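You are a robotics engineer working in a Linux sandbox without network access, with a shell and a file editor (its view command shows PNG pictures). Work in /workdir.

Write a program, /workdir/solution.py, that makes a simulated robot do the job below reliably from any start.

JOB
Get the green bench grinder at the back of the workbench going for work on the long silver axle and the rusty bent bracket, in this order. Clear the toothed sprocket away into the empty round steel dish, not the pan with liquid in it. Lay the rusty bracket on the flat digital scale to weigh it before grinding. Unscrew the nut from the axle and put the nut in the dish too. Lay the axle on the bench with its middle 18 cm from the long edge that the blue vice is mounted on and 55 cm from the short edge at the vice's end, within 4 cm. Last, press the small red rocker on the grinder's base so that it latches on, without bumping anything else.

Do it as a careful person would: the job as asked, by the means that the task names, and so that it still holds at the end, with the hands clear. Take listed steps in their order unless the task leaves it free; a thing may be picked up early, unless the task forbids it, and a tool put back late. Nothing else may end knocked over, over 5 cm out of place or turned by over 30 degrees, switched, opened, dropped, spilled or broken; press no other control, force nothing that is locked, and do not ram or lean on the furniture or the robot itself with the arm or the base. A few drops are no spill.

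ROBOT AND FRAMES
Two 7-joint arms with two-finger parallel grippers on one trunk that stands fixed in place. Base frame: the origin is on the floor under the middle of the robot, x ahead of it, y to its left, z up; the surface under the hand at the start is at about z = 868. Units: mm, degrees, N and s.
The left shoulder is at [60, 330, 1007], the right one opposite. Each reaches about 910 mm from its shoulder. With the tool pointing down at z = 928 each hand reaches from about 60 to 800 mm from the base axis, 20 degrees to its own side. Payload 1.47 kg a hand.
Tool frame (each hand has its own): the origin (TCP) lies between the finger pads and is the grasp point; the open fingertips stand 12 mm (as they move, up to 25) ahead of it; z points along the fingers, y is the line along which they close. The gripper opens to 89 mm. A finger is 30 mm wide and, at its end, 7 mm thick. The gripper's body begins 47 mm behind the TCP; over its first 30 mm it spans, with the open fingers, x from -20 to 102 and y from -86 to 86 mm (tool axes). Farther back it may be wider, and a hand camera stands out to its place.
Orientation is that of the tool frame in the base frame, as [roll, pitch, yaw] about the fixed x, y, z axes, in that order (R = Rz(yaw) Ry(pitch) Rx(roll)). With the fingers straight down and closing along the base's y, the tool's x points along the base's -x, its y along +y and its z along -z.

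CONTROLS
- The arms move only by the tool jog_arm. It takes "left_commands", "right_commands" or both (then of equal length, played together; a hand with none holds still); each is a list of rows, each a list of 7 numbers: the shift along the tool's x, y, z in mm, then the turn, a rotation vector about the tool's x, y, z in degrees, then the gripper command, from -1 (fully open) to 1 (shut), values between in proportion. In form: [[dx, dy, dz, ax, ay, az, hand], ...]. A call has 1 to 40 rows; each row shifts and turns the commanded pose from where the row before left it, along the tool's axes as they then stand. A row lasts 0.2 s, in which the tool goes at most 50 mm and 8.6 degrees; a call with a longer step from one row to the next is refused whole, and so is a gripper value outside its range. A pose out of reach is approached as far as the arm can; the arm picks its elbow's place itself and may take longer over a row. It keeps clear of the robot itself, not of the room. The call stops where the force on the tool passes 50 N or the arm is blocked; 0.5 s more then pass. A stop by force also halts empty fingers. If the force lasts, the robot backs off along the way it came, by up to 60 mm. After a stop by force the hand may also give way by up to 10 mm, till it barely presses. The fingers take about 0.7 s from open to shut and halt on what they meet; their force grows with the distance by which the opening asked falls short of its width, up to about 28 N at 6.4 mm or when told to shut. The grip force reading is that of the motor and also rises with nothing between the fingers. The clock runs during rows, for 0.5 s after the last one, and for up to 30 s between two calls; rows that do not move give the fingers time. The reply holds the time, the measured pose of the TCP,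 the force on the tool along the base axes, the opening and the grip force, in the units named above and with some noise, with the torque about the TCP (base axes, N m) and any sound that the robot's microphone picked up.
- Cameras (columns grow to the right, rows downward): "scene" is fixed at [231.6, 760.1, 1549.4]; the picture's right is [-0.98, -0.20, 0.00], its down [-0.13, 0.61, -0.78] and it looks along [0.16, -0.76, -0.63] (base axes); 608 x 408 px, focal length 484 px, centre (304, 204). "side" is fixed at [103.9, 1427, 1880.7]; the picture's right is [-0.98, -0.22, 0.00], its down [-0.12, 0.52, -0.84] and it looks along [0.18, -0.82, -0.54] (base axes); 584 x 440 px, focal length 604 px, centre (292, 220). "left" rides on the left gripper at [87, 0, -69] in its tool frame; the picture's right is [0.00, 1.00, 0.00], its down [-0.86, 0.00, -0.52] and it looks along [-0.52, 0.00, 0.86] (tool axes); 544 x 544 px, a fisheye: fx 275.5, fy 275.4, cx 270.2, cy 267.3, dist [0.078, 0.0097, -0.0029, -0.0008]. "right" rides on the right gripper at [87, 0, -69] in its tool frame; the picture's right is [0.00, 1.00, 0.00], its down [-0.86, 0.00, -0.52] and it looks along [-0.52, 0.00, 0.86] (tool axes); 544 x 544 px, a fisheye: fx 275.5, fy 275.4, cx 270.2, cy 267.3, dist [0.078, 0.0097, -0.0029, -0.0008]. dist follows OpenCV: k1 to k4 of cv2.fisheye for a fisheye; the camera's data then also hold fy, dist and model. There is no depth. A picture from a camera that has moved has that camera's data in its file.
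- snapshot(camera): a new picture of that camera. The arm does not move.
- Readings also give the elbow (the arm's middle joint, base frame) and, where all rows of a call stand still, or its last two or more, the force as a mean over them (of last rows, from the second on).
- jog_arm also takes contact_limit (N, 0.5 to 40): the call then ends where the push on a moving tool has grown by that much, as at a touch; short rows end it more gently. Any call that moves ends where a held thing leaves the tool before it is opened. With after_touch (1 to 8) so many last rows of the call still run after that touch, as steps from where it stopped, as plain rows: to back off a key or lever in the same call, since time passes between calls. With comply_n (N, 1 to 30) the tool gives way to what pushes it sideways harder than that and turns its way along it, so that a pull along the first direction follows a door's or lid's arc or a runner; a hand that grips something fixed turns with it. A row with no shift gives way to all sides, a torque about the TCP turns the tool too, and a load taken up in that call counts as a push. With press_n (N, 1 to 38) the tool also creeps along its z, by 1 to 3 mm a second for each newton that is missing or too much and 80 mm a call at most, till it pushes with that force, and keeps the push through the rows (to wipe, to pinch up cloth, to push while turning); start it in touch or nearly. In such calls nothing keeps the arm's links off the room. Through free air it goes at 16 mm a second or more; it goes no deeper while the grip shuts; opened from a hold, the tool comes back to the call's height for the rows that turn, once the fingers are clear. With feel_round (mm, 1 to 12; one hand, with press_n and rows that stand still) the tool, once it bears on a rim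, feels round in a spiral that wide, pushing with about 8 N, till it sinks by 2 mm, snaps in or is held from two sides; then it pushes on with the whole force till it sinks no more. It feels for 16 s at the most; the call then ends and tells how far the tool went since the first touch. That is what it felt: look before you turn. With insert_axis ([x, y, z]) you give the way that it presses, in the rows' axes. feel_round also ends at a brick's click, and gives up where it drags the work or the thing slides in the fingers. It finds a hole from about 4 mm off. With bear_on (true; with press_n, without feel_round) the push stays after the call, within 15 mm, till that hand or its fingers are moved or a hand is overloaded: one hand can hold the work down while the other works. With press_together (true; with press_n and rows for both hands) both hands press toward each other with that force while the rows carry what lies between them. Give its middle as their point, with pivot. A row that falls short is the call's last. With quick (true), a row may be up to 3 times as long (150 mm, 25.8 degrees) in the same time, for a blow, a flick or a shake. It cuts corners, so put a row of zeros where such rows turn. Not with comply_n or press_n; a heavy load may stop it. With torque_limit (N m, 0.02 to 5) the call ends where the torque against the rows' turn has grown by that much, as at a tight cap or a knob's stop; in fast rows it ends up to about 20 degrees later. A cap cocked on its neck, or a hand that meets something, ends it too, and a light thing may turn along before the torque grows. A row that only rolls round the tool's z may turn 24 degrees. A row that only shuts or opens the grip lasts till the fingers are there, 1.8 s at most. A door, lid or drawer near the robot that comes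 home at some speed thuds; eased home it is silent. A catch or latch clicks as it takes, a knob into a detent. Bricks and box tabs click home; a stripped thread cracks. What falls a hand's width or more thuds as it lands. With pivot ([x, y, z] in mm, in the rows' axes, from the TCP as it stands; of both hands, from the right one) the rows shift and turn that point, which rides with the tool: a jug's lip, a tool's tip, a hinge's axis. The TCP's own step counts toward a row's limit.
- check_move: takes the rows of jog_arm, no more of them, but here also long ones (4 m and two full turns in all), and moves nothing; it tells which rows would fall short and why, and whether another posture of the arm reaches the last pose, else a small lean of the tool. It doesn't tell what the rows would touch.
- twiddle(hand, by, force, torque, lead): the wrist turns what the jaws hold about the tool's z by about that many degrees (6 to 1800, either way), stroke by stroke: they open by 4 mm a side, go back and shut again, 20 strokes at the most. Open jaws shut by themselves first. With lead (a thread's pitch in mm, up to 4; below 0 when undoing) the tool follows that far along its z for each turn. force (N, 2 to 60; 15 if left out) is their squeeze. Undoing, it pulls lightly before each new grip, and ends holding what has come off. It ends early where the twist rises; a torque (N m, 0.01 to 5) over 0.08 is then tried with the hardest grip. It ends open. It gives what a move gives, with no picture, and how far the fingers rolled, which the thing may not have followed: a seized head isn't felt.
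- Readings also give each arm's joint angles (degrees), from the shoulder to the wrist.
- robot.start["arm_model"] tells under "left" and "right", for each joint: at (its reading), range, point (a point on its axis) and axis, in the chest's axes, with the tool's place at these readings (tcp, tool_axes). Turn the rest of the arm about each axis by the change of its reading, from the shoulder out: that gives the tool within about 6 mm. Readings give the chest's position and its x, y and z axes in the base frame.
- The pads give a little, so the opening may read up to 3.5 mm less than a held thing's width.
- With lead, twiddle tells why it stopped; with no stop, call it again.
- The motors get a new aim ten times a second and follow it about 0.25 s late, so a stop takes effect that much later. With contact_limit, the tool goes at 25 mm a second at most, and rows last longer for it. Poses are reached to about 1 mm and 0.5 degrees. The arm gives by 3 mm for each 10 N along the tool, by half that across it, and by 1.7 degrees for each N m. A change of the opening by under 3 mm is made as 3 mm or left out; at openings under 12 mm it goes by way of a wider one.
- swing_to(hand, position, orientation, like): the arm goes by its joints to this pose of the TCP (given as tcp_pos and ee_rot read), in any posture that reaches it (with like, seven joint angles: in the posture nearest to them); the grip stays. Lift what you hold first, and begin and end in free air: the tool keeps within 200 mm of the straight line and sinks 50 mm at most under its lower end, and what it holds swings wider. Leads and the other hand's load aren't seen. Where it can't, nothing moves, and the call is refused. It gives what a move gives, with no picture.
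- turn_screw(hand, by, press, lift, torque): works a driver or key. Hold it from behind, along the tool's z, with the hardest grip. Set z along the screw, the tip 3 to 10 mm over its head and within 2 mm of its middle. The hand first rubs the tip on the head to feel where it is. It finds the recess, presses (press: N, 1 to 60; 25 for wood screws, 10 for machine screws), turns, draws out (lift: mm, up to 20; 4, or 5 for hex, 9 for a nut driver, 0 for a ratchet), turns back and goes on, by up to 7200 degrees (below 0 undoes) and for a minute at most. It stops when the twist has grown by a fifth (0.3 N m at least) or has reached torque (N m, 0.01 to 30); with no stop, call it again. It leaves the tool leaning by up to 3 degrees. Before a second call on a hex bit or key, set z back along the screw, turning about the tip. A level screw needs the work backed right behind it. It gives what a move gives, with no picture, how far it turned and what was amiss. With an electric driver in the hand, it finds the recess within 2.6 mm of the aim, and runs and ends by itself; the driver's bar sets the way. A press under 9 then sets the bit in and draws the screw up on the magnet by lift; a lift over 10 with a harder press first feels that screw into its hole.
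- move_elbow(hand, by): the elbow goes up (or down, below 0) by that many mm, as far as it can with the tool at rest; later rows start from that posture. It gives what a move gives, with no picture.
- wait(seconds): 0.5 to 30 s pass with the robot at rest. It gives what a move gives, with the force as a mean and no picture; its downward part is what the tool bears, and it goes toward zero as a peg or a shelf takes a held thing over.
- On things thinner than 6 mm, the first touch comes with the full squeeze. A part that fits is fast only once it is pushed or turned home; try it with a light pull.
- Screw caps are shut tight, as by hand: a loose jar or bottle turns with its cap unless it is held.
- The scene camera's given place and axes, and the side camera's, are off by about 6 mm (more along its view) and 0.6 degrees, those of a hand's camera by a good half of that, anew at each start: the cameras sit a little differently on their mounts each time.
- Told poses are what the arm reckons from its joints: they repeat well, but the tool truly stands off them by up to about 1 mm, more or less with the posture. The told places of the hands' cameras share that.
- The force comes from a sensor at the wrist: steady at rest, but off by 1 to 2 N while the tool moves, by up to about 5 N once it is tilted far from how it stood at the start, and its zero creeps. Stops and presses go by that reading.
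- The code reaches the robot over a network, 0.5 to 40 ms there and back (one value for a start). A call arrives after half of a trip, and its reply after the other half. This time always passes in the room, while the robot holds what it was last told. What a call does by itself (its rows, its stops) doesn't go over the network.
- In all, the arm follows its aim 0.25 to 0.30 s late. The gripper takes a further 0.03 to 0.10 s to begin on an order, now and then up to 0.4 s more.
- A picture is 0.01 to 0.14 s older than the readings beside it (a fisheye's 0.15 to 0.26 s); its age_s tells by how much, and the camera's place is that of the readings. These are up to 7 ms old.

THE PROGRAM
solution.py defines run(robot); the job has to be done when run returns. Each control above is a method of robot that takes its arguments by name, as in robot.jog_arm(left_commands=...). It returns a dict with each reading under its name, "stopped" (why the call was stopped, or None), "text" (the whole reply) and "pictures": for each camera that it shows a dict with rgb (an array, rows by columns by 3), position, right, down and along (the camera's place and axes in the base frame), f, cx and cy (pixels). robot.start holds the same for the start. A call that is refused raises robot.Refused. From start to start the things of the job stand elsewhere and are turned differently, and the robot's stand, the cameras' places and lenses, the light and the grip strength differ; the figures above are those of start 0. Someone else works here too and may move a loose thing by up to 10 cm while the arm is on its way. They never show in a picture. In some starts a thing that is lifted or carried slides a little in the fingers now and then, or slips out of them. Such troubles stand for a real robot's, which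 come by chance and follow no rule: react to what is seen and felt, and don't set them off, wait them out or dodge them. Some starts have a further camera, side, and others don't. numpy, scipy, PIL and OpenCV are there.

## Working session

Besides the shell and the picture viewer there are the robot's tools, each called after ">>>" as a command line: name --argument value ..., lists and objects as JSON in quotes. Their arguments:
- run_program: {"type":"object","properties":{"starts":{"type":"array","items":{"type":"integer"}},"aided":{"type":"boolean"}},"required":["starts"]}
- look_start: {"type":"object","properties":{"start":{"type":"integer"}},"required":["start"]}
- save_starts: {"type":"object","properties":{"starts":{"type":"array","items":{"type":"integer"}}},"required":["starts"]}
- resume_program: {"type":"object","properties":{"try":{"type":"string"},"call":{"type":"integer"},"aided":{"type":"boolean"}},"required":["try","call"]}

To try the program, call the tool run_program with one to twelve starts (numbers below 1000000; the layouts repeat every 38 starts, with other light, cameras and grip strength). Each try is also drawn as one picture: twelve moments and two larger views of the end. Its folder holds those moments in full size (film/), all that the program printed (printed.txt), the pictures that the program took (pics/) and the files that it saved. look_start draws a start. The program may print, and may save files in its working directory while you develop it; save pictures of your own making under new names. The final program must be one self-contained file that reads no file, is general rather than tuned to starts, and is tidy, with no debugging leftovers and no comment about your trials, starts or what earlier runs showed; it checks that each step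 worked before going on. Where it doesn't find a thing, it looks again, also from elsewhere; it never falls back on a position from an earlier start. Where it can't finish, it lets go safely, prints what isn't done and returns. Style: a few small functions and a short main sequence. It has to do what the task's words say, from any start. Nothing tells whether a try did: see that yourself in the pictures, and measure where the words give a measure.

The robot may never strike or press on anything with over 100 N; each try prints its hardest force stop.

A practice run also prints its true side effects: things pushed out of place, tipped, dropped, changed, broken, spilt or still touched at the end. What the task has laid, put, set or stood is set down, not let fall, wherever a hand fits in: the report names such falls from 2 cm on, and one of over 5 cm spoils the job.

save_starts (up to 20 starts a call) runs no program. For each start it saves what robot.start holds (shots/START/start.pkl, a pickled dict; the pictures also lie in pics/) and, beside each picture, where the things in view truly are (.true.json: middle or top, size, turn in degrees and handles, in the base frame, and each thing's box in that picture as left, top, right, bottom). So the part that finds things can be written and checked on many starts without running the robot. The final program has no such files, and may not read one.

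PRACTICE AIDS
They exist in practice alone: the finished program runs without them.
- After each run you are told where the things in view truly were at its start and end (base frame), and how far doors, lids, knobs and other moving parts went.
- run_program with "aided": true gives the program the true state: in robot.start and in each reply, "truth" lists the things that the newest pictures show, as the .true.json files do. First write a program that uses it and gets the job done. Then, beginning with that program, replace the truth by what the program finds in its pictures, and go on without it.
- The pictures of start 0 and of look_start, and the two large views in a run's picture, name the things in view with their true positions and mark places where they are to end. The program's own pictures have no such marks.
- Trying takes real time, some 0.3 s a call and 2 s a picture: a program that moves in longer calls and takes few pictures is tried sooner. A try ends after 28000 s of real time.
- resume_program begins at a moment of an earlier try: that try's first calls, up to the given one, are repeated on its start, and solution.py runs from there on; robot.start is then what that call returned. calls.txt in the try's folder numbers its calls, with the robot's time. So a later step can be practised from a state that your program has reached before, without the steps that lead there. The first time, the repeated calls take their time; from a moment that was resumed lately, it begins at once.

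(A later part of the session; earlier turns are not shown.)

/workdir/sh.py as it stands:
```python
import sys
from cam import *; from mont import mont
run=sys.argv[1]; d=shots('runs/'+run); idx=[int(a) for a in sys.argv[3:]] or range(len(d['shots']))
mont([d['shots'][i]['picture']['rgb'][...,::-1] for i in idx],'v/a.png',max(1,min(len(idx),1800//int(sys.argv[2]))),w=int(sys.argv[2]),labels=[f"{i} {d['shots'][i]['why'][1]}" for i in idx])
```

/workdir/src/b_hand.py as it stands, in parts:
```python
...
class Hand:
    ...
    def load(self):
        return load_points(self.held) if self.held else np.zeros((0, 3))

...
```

```bash
cd /workdir && cat > va.py <<'E'
import pickle,sys,numpy as np
np.set_printoptions(precision=1,suppress=True,linewidth=170)
R=pickle.load(open('/tmp/vt_hover.pkl','rb'))
for name in sys.argv[1].split(','):
    print(name)
    for r in R:
        if r[0]==name and r[5]>float(sys.argv[2]): print('  ',*r[1:4],'%.2f sh %.2f'%r[4:6],r[6],'false %.2f %.2f'%r[7:9])
E
python va.py nut,shaft -1; python va.py axle 0.6 | head -70
```

```text
nut
   009_start1 19 set_down 0.79 sh 1.00 [-0.8 -1.7 30. ] false 0.52 1.00
   009_start1 20 approach 0.16 sh 0.60 [ 18.2 146.5 -25. ] false 0.16 0.60
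   009_start1 21 set_down 0.21 sh 0.47 [ 25.3 149.  -10. ] false 0.21 0.47
   009_start1 22 approach 0.33 sh 1.00 [169.5 -50.9 -20. ] false 0.33 1.00
   009_start10 19 set_down 0.74 sh 1.00 [  0.7  -1.2 -25. ] false 0.63 1.00
   009_start10 20 approach 0.24 sh 1.00 [114.3  81.2  10. ] false 0.24 1.00
   009_start10 21 set_down 0.23 sh 1.00 [114.2  82.7   5. ] false 0.23 1.00
   009_start10 22 approach 0.05 sh 0.14 [214.  -35.3  15. ] false 0.05 0.14
   009_start2 18 set_down 0.63 sh 1.00 [-0.5 -5.4 25. ] false 0.57 1.00
   009_start2 19 approach 0.27 sh 0.84 [-38.9 100.4  20. ] false 0.27 0.84
   009_start2 20 set_down 0.28 sh 0.84 [-39.1 100.8  20. ] false 0.28 0.84
   009_start2 21 approach 0.24 sh 0.42 [158.6  28.4 -15. ] false 0.24 0.42
   009_start23 19 set_down 0.78 sh 1.00 [ 0.2 -0.5 25. ] false 0.61 1.00
   009_start23 20 approach 0.54 sh 1.00 [124.   89.2 -14.9] false 0.54 1.00
   009_start23 21 set_down 0.53 sh 1.00 [123.7  89.2 -14.9] false 0.53 1.00
   009_start23 22 approach 0.00 sh 0.00 [ 180.8 -129.9    0. ] false 0.00 0.00
   009_start5 22 set_down 0.76 sh 1.00 [  2.5  -0.4 -30. ] false 0.52 1.00
   009_start5 23 approach 0.26 sh 1.00 [111.8  84.2   0. ] false 0.26 1.00
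   009_start5 24 set_down 0.24 sh 1.00 [114.5  83.    5. ] false 0.24 1.00
   009_start5 25 approach 0.06 sh 0.10 [216.  -33.2  -5. ] false 0.06 0.10
   009_start8 19 set_down 0.62 sh 1.00 [-42.5   0.9 -14.9] false 0.62 1.00
   009_start8 20 approach 0.00 sh 0.00 [131.7  99.9   0. ] false 0.00 0.00
   009_start8 21 set_down 0.00 sh 0.00 [131.7  99.9   0. ] false 0.00 0.00
shaft
   009_start1 21 set_down 0.86 sh 1.00 [-0.1 -0.7  0. ] false 0.36 1.00
   009_start1 22 approach 0.15 sh 0.43 [-142.9 -136.1   36.2] false 0.15 0.43
   009_start10 21 set_down 0.78 sh 1.00 [-1.   2.  -1.1] false 0.30 0.99
   009_start10 22 approach 0.21 sh 0.48 [-113.2 -161.    86.8] false 0.21 0.48
   009_start2 20 set_down 0.79 sh 1.00 [-0.6  0.5 -1.1] false 0.35 0.99
   009_start2 21 approach 0.24 sh 0.54 [-125.3 -164.3   90. ] false 0.24 0.54
   009_start23 21 set_down 0.86 sh 1.00 [0.8 0.2 0. ] false 0.39 1.00
   009_start23 22 approach 0.28 sh 0.48 [-102.7 -160.1   77.6] false 0.28 0.48
   009_start5 24 set_down 0.86 sh 1.00 [ 2.6 -1.6  0. ] false 0.36 0.86
   009_start5 25 approach 0.26 sh 0.47 [-104.3 -159.4   80.7] false 0.26 0.47
   009_start8 21 set_down 0.83 sh 1.00 [-1.   0.2  0. ] false 0.39 1.00
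axle
   009_start1 8 approach 0.53 sh 1.00 [ 1.9 -2.   0. ] false 0.43 0.72
   009_start1 9 approach 0.09 sh 0.62 [111.1 107.4 -18.6] false 0.09 0.62
   009_start1 10 set_down 0.05 sh 0.65 [126.9 103.9 -15.5] false 0.05 0.65
   009_start1 14 approach 0.58 sh 1.00 [ 1.   1.6 -1.1] false 0.29 1.00
   009_start10 8 approach 0.49 sh 0.71 [-110.3  -14.9   15.5] false 0.49 0.71
   009_start10 10 set_down 0.60 sh 1.00 [-1.7 -1.1  0. ] false 0.52 0.73
   009_start10 11 approach 0.77 sh 0.69 [ -11.5   -0.3 -177.9] false 0.57 0.73
   009_start10 12 approach 0.23 sh 1.00 [131.9  34.6 -87.9] false 0.23 1.00
   009_start10 14 approach 0.62 sh 1.00 [ -17.7   -2.  -180. ] false 0.30 1.00
   009_start2 8 approach 0.63 sh 0.94 [2.7 0.7 0. ] false 0.52 0.60
   009_start2 9 set_down 0.68 sh 1.00 [-2.6 -0.2  0. ] false 0.54 0.71
   009_start2 10 approach 0.29 sh 0.65 [ -12.7  161.  -146.9] false 0.29 0.65
   009_start2 13 approach 0.63 sh 1.00 [ -19.5   -2.  -180. ] false 0.26 1.00
   009_start23 8 approach 0.63 sh 0.99 [ -17.7   -0.2 -180. ] false 0.32 1.00
   009_start23 10 set_down 0.64 sh 1.00 [-3.5 -1.1  0. ] false 0.56 0.69
   009_start23 12 approach 0.44 sh 0.69 [110.3 -15.3 167.6] false 0.44 0.69
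   009_start23 14 approach 0.64 sh 1.00 [ 1. -2.  0.] false 0.32 1.00
   009_start5 8 approach 0.71 sh 0.71 [-16.  -2.   0.] false 0.47 0.70
   009_start5 10 set_down 0.61 sh 1.00 [-5.3  1.6 -1.1] false 0.35 1.00
   009_start5 17 approach 0.60 sh 1.00 [ -16.     2.5 -180. ] false 0.32 1.00
   009_start8 8 approach 0.53 sh 1.00 [2.7 1.6 0. ] false 0.40 0.77
   009_start8 9 approach 0.74 sh 0.75 [ -19.5   -5.5 -180. ] false 0.56 0.53
   009_start8 11 approach 0.51 sh 0.89 [41.   1.6  0. ] false 0.27 1.00
   009_start8 12 approach 0.24 sh 0.98 [138.2 -14.1 -10.4] false 0.24 0.98
   009_start8 13 set_down 0.75 sh 0.60 [-0.8 -5.5  0. ] false 0.43 0.82
   009_start8 14 approach 0.56 sh 1.00 [-1.7 -4.6  0. ] false 0.28 1.00
   010_start13 8 run 0.50 sh 0.78 [0.1 6.9 6.2] false 0.53 0.66
   010_start13 10 run 0.62 sh 1.00 [ -20.4    0.7 -180. ] false 0.33 1.00
   010_start14 8 run 0.63 sh 1.00 [19.7  0.7  0. ] false 0.58 0.66
   010_start14 10 run 0.61 sh 1.00 [ -18.6    0.7 -180. ] false 0.33 0.96
   010_start17 8 run 0.71 sh 0.70 [-5.3 -2.   0. ] false 0.23 1.00
   010_start17 9 run 0.28 sh 0.66 [ 62.1 164.7 -86.9] false 0.28 0.66
   010_start17 10 run 0.59 sh 1.00 [0.1 0.7 0. ] false 0.27 1.00
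   010_start29 8 run 0.83 sh 0.70 [-8.8 -0.2  0. ] false 0.33 1.00
   010_start29 10 run 0.63 sh 1.00 [ -19.5    0.7 -180. ] false 0.30 1.00
   010_start3 8 run 0.46 sh 0.68 [1.1 8.7 6.2] false 0.31 0.90
   010_start3 9 run 0.76 sh 0.65 [-15.1   0.7   0. ] false 0.49 0.70
   010_start3 10 run 0.64 sh 1.00 [ -17.7    0.7 -180. ] false 0.33 1.00
   010_start30 8 run 0.45 sh 0.78 [1.  7.  6.2] false 0.55 0.64
   010_start30 10 run 0.62 sh 1.00 [ -17.7   -1.1 -180. ] false 0.52 0.69
   010_start37 8 run 0.62 sh 1.00 [ 2.7 -2.   0. ] false 0.40 0.81
   010_start37 9 run 0.60 sh 1.00 [ -18.6   -0.2 -180. ] false 0.31 1.00
   010_start7 8 run 0.74 sh 0.64 [-2.6 -2.8  0. ] false 0.44 0.87
   010_start7 10 run 0.64 sh 1.00 [ -19.5    0.7 -180. ] false 0.51 0.73
```

```bash
cd /workdir && python sh.py 009_start1 300 8 9 10 11 12 13 14 15 16 17 18 19 20 21 22 23 24 25; grep -n look runs/009_start1/log.txt | tail -22
```

```text
5:   look 1 right ['_tour', '_survey', 'run']
7:   look 2 right ['_tour', '_survey', 'run']
9:   look 3 right ['_tour', '_survey', 'run']
12:   look 4 left ['_tour', '_survey', 'run']
14:   look 5 left ['_tour', '_survey', 'run']
16:   look 6 left ['_tour', '_survey', 'run']
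18:   look 7 left ['_tour', '_survey', 'run']
21:   look 8 left ['_update', 'approach', 'take']
29:   look 9 left ['_update', 'approach', 'set_down']
37:   look 10 left ['_update', 'set_down', 'put']
41:   look 11 right ['_update', 'approach', 'take']
48:   look 12 right ['_update', 'approach', 'set_down']
56:   look 13 right ['_update', 'set_down', 'put']
60:   look 14 left ['_update', 'approach', 'take']
70:   look 15 right ['twist_nut', 'unscrew', 'run']
72:   look 16 right ['twist_nut', 'unscrew', 'run']
73:   look 17 left ['twist_nut', 'unscrew', 'run']
85:   look 18 right ['_update', 'approach', 'set_down']
92:   look 19 right ['_update', 'set_down', 'put']
95:   look 20 left ['_update', 'approach', 'set_down']
103:   look 21 left ['_update', 'set_down', 'put']
107:   look 22 right ['_update', 'approach', 'switch_on']Traceback (most recent call last):
  File "/workdir/sh.py", line 4, in <module>
    mont([d['shots'][i]['picture']['rgb'][...,::-1] for i in idx],'v/a.png',max(1,min(len(idx),1800//int(sys.argv[2]))),w=int(sys.argv[2]),labels=[f"{i} {d['shots'][i]['why'][1]}" for i in idx])
          ~~~~~~~~~~^^^
IndexError: list index out of range
```

View /workdir/v/a.png

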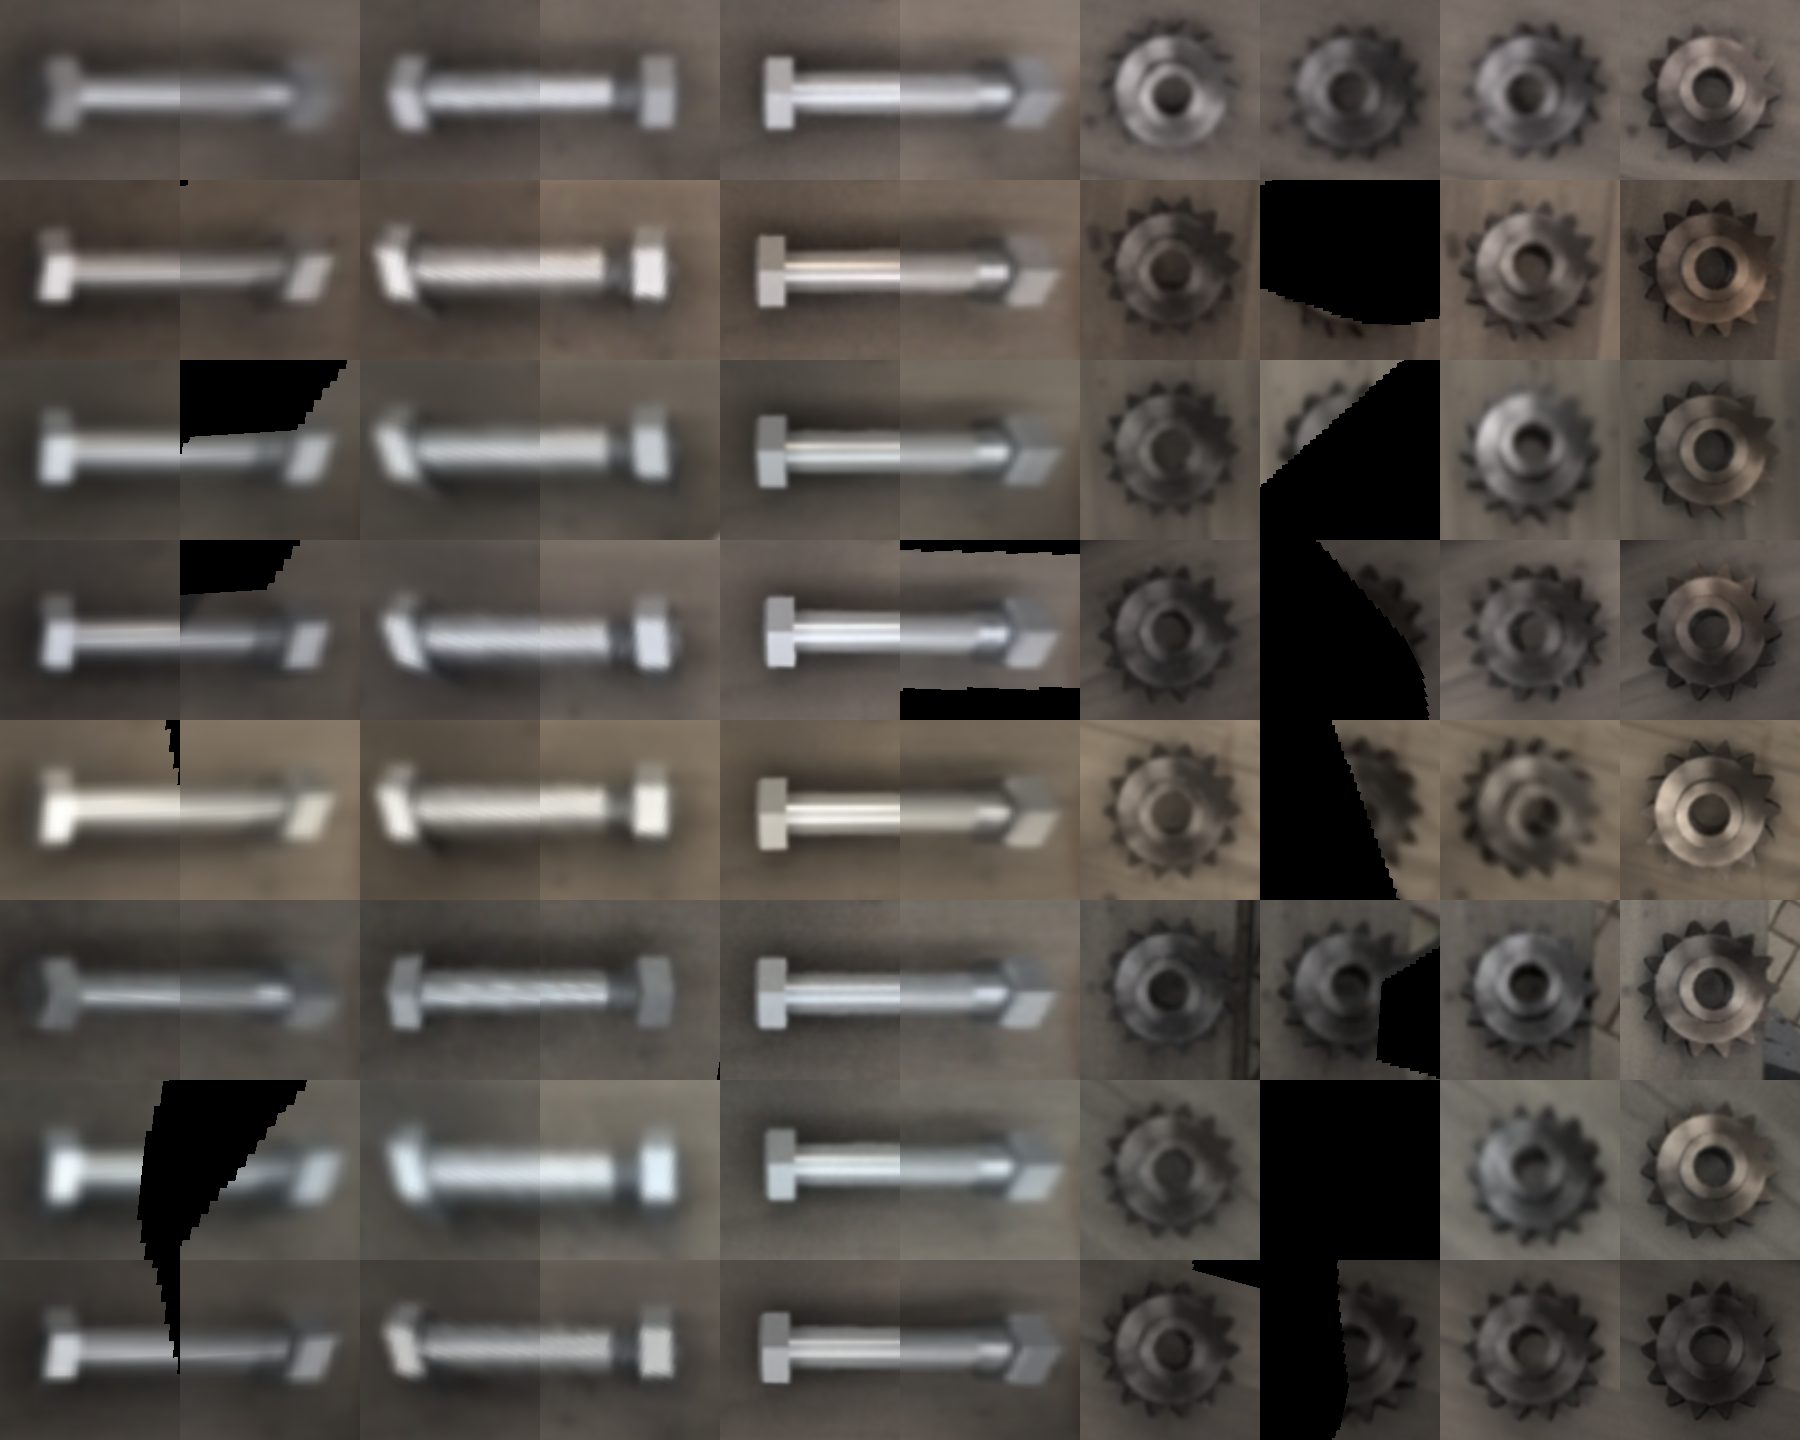

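```bash
cd /workdir && python sh.py 009_start1 360 8 9 10 11 12 13 14 15 16 17 18 19 20 21 22
```

```text
(no output)
```

View /workdir/v/a.png

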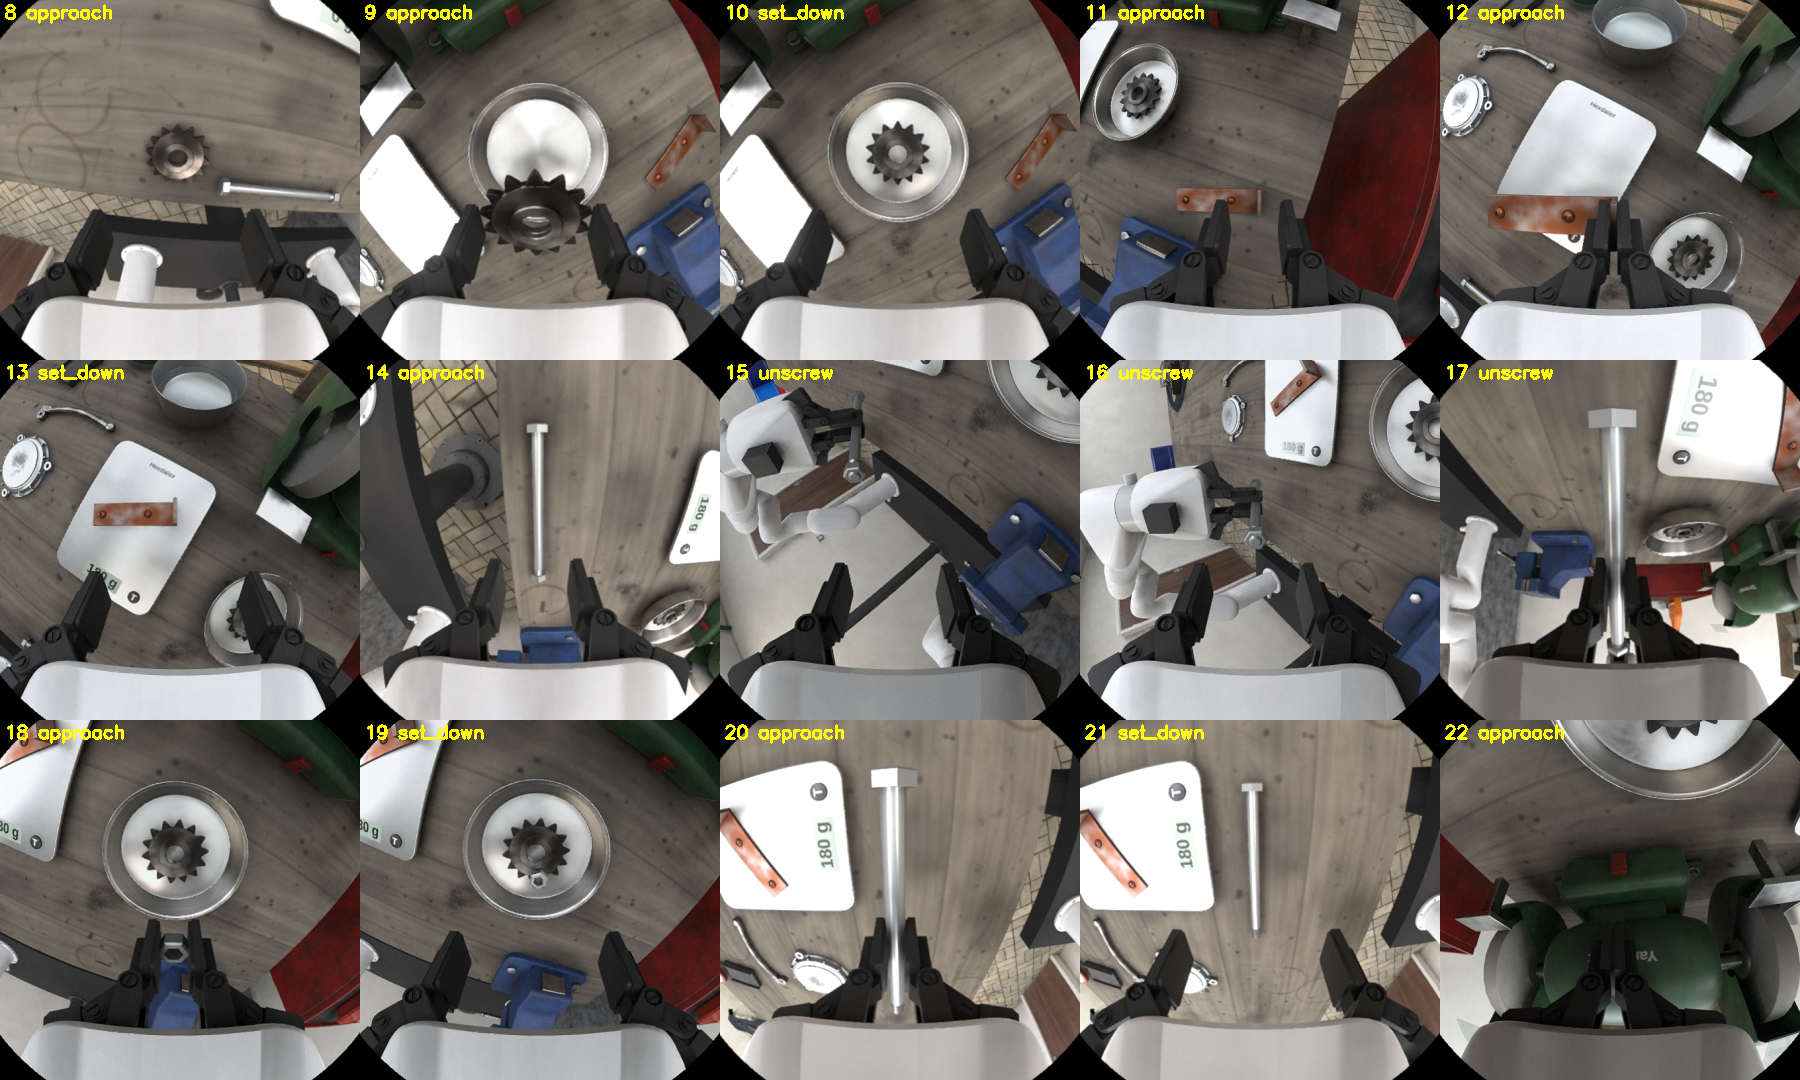

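```bash
cd /workdir && cp -r src src_v9 && grep -n -B2 -A6 "sprocket" runs/009_start2/log.txt | cut -c1-230 | head -60; grep -n -A3 "twist_nut" runs/009_start1/log.txt | cut -c1-420 | head -30; grep -n "slide" runs/009_start5/log.txt | cut -c1-260
```

```text
68: 145.4 r grip/twist_nut/unscrew [230.7, -520.2, 1191.1] w 59.7 F [-0.5, 0.0, 0.2] J [-11, -39, -18, 110, -12, 107, 18]
69: 150.4 r travel/twist_nut/unscrew [588.7, -124.0, 1107.1] w 59.7 F [-0.1, 0.3, 0.2] J [0, 60, 12, 17, 45, 127, 14]
70:   look 15 right ['twist_nut', 'unscrew', 'run']
71: 152.4 r twist_nut/unscrew/<module> [580.2, -71.1, 1101.4] w 59.7 F [-0.3, -0.1, 0.3] J [5, 9, 3, 98, 57, 72, -9]
72:   look 16 right ['twist_nut', 'unscrew', 'run']
73:   look 17 left ['twist_nut', 'unscrew', 'run']
74: 156.4 r feel/twist_nut/unscrew [580.6, -22.0, 1067.8] w 59.7 F [-0.4, 0.1, 0.3] J [9, 12, 6, 100, 58, 65, -10]
75: 221.9 r twist_nut/unscrew/<module> [578.3, -26.7, 1070.1] w 29.0 F [0.2, -0.1, 0.0] J [3, 12, 11, 100, 57, 65, -10] fingers rolled: -720.0 | strokes: 6
76: 223.2 r twist_nut/unscrew/<module> [579.4, -31.2, 1071.7] w 60.1 F [0.2, 0.2, 0.0] J [3, 11, 11, 101, 58, 65, -11]
77: 288.5 r twist_nut/unscrew/<module> [577.4, -35.2, 1074.6] w 29.0 F [0.1, 0.1, 0.0] J [1, 11, 12, 100, 57, 65, -10] fingers rolled: -720.0 | strokes: 6
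78: 289.9 r twist_nut/unscrew/<module> [576.5, -39.1, 1075.5] w 60.1 F [-0.1, 0.5, 0.1] J [1, 10, 12, 101, 58, 66, -11]
79: 353.8 r twist_nut/unscrew/<module> [575.6, -44.1, 1078.5] w 29.0 F [0.1, 0.2, 0.1] J [0, 10, 12, 101, 57, 67, -10] fingers rolled: -720.0 | strokes: 6
80: 354.6 r twist_nut/unscrew/<module> [575.3, -47.2, 1080.6] w 60.1 F [0.3, 0.3, 0.5] J [0, 10, 12, 101, 58, 67, -11]
81: 415.8 r twist_nut/unscrew/<module> [574.1, -56.3, 1085.7] w 18.8 F [0.2, 0.5, 0.0] J [0, 9, 11, 102, 59, 68, -12] fingers rolled: -720.0 | strokes: 6 | stopped: it has come off its thread and is still held
82: 418.2 r feel/twist_nut/unscrew [573.7, -93.9, 1110.3] w 18.8 F [0.3, 0.5, 0.1] J [-3, 7, 9, 100, 57, 74, -12]
83- 425.4 l travel/park/travel [529.0, 330.2, 963.7] w 11.6 F [-0.4, 0.0, -1.9] J [-62, 0, 62, 117, 0, 62, 90]
84- 427.8 r travel/travel/approach [675.1, -113.5, 1012.8] w 18.8 F [0.0, 0.6, 0.0] J [17, 40, 4, 51, -3, 87, -5]
85-   look 18 right ['_update', 'approach', 'set_down']
38:  75.5 r grip/slide/take [230.4, -519.6, 1190.1] w 0.0 F [-0.1, 0.3, -0.2] J [-45, -36, -1, 111, 0, 105, 1]
40:  85.2 r travel/travel/slide [595.5, -153.1, 995.8] w 0.0 F [0.0, -0.1, -0.6] J [0, -2, 17, 128, 2, 19, -73]
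41:  93.7 r feel/slide/take [657.9, -132.3, 900.5] w 0.0 F [-0.2, 0.1, -0.2] J [6, 19, 10, 119, -14, 7, -61]
42:  94.7 r feel/slide/take [656.1, -134.3, 898.6] w 0.0 F [0.0, -0.4, 1.7] J [6, 19, 10, 120, -14, 7, -60] stopped in row 2 (right hand): TOUCH
43:  98.1 r feel/slide/take [615.9, -135.5, 897.1] w 0.0 F [-0.3, 0.2, -0.7] J [8, 13, 9, 128, -15, 4, -58]
44:  99.0 r slide/take/put [615.5, -135.4, 905.1] w 0.0 F [0.0, 0.0, -0.3] J [7, 12, 10, 128, -14, 5, -58]
45: 100.7 r slide/take/put [555.5, -155.3, 993.4] w 0.0 F [-0.1, 0.0, -0.2] J [4, -9, 15, 136, 4, 18, -73]
46: 102.0 r grip/slide/take [555.6, -155.2, 993.2] w 88.8 F [0.0, 0.2, -0.3] J [4, -9, 15, 136, 4, 18, -73]
47:   look 11 right ['_update', 'slide', 'take']
48: 107.0 r grip/slide/take [555.6, -155.2, 993.2] w 0.0 F [-0.1, 0.1, -0.3] J [4, -9, 15, 136, 4, 18, -73]
49: 108.1 r travel/travel/slide [595.5, -156.5, 993.4] w 0.0 F [-0.2, 0.0, -0.2] J [2, -2, 15, 129, 1, 18, -73]
50: 116.8 r feel/slide/take [656.3, -136.1, 898.6] w 0.0 F [-0.2, 0.0, 0.5] J [7, 18, 9, 120, -12, 7, -62] stopped in row 40 (right hand): TOUCH
51: 120.1 r feel/slide/take [616.9, -136.9, 897.8] w 0.0 F [0.2, 0.1, -0.3] J [9, 13, 8, 128, -13, 4, -60]
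52: 121.1 r slide/take/put [616.5, -136.9, 905.6] w 0.0 F [0.0, 0.1, -0.4] J [8, 11, 9, 128, -12, 5, -60]
53: 122.8 r slide/take/put [554.7, -155.7, 994.2] w 0.0 F [-0.1, 0.1, -0.3] J [6, -9, 13, 136, 3, 18, -73]
54: 124.1 r grip/slide/take [554.9, -155.9, 994.2] w 88.5 F [-0.1, 0.1, -0.2] J [6, -9, 13, 136, 3, 18, -72]
55:   look 12 right ['_update', 'slide', 'take']
56: 129.1 r grip/slide/take [554.9, -155.9, 994.2] w 0.0 F [-0.1, 0.1, -0.2] J [6, -9, 13, 136, 3, 18, -72]
57: 130.0 r travel/travel/slide [596.7, -155.8, 994.2] w 0.0 F [-0.3, -0.1, 0.1] J [4, -1, 13, 128, 0, 19, -72]
58: 138.6 r feel/slide/take [659.0, -134.8, 898.4] w 0.0 F [-0.4, 0.0, 0.8] J [9, 19, 7, 119, -11, 7, -62]
59: 139.7 r feel/slide/take [660.2, -134.7, 898.4] w 0.0 F [0.9, 0.4, 1.5] J [9, 19, 7, 119, -11, 7, -62] stopped in row 3 (right hand): TOUCH
60: 143.0 r feel/slide/take [620.2, -135.8, 898.5] w 0.0 F [1.9, -0.1, 3.1] J [12, 13, 5, 128, -14, 4, -58]
61: 144.1 r slide/take/put [619.5, -135.5, 904.8] w 0.0 F [0.0, 0.1, -0.3] J [11, 12, 7, 128, -12, 5, -60]
62: 145.8 r slide/take/put [555.4, -154.7, 994.4] w 0.0 F [0.0, 0.0, -0.2] J [8, -9, 11, 136, 1, 18, -71]
63: 147.2 r grip/slide/take [555.5, -154.7, 994.1] w 88.8 F [0.0, 0.0, -0.3] J [8, -9, 11, 136, 1, 18, -71]
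64:   look 13 right ['_update', 'slide', 'take']
```

```bash
cd /workdir && sed -n 18,50p runs/009_start2/log.txt | cut -c1-230; cat runs/009_start2/printed.txt | tail -20; ls runs/009_start2
```

```text
   look 7 left ['_tour', '_survey', 'run']
  36.4 l grip/approach/take [439.7, 140.7, 1129.3] w 88.8 F [0.5, 0.0, 0.0] J [16, -9, 8, 100, 1, 88, -53]
  38.1 l travel/travel/approach [534.8, 152.6, 991.9] w 88.8 F [0.5, -0.3, 1.0] J [13, 6, 7, 105, -1, 68, -10]
   look 8 left ['_update', 'approach', 'take']
  40.5 l approach/take/put [534.6, 152.8, 990.7] w 88.8 F [0.1, -0.2, 0.4] J [13, 6, 7, 105, -1, 68, -10]
  45.9 l feel/pick/take [534.8, 152.2, 880.3] w 88.8 F [0.4, 0.2, 0.9] J [13, 12, 7, 115, -2, 51, -9] stopped in row 23 (left hand): TOUCH
  46.6 l pick/take/put [534.8, 152.1, 886.7] w 88.8 F [0.3, 0.4, 0.2] J [13, 12, 7, 115, -2, 52, -9]
  48.1 l grip/pick/take [534.6, 152.4, 886.8] w 74.0 F [0.4, 0.2, 0.1] J [13, 12, 7, 115, -2, 52, -9]
  49.0 l pick/take/put [534.5, 153.4, 894.8] w 74.0 F [0.7, -0.3, -1.6] J [13, 11, 7, 115, -2, 53, -9]
  53.6 l feel/pick/take [534.4, 152.9, 993.0] w 74.0 F [0.3, 0.0, -1.5] J [13, 5, 7, 105, 0, 68, -10]
  56.3 l travel/travel/approach [570.6, -33.4, 1006.0] w 0.0 F [0.3, 0.4, 0.2] J [26, 32, 13, 66, -6, 81, 2] stopped in row 7 (left hand): the held thing left the tool; the commanded pose is now the measured one
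  57.7 l grip/set_down/put [570.7, -33.0, 1005.7] w 88.8 F [0.3, 0.2, 0.1] J [26, 32, 13, 66, -6, 81, 2]
   look 9 left ['_update', 'set_down', 'put']
  60.3 r grip/approach/take [229.8, -520.0, 1189.4] w 50.0 F [-0.1, 0.0, 0.0] J [-21, -38, -13, 111, -9, 106, 13]
  65.5 l travel/park/travel [228.7, 520.1, 1189.8] w 88.8 F [0.2, -0.1, 0.0] J [-15, -39, -16, 111, -10, 106, 15]
  70.4 r travel/travel/approach [728.4, -167.1, 1005.9] w 50.0 F [-0.1, 0.6, -1.0] J [8, 26, 7, 82, -9, 49, 13]
   look 10 right ['_update', 'approach', 'take']
  72.6 r approach/take/put [727.9, -167.1, 1005.4] w 50.0 F [-0.4, 0.1, -1.3] J [8, 26, 7, 83, -9, 49, 13]
  77.5 r feel/pick/take [727.2, -167.7, 900.6] w 50.0 F [-0.4, 0.1, -1.2] J [9, 31, 6, 92, -11, 34, 15]
  78.7 r grip/pick/take [727.7, -167.3, 900.4] w 32.0 F [-1.0, 0.2, -1.2] J [9, 31, 6, 92, -11, 34, 15]
  79.8 r pick/take/put [727.6, -167.7, 908.1] w 32.0 F [-0.4, 0.1, -3.0] J [9, 31, 6, 91, -10, 36, 15]
  84.3 r feel/pick/take [728.3, -167.2, 1008.2] w 32.0 F [-0.4, 0.1, -3.0] J [8, 26, 7, 82, -8, 50, 13]
  89.2 r travel/travel/approach [669.1, 55.5, 1027.2] w 32.0 F [-0.4, 0.2, -3.2] J [21, 34, 15, 67, -7, 56, -4]
   look 11 right ['_update', 'approach', 'set_down']
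  90.0 r approach/set_down/put [669.0, 55.3, 1026.9] w 32.0 F [-0.4, 0.2, -3.2] J [21, 34, 15, 67, -7, 56, -4]
  94.3 r feel/lower/set_down [694.5, 76.8, 943.3] w 32.0 F [-0.5, 0.0, -2.4] J [23, 45, 14, 64, -8, 50, -4]
  96.8 r feel/lower/set_down [701.6, 83.1, 926.6] w 32.0 F [-0.8, -0.1, -1.8] J [24, 48, 13, 61, -9, 48, -4]
  98.9 r feel/lower/set_down [702.2, 82.3, 918.7] w 32.0 F [-0.2, 0.4, -1.2] J [24, 48, 13, 61, -9, 48, -4] stopped in row 8 (right hand): TOUCH
  99.8 r grip/set_down/put [702.1, 82.2, 918.6] w 40.4 F [-0.5, 0.1, -1.5] J [24, 48, 13, 61, -9, 48, -4]
 101.9 r set_down/put [670.4, 54.7, 1025.0] w 40.4 F [-0.4, 0.1, -1.9] J [21, 35, 15, 67, -6, 57, -5]
 103.2 r grip/set_down/put [670.5, 54.7, 1025.8] w 88.8 F [-0.4, 0.2, -1.7] J [21, 35, 15, 67, -6, 57, -5]
   look 12 right ['_update', 'set_down', 'put']
 104.5 l grip/approach/take [229.3, 519.6, 1189.8] w 44.8 F [0.7, 0.2, 0.1] J [-16, -39, -16, 111, -11, 106, 16]
real time 695 cpu 13
calls.txt
film
film.png
log.txt
pics
printed.txt
shots.pkl
solution.py
```

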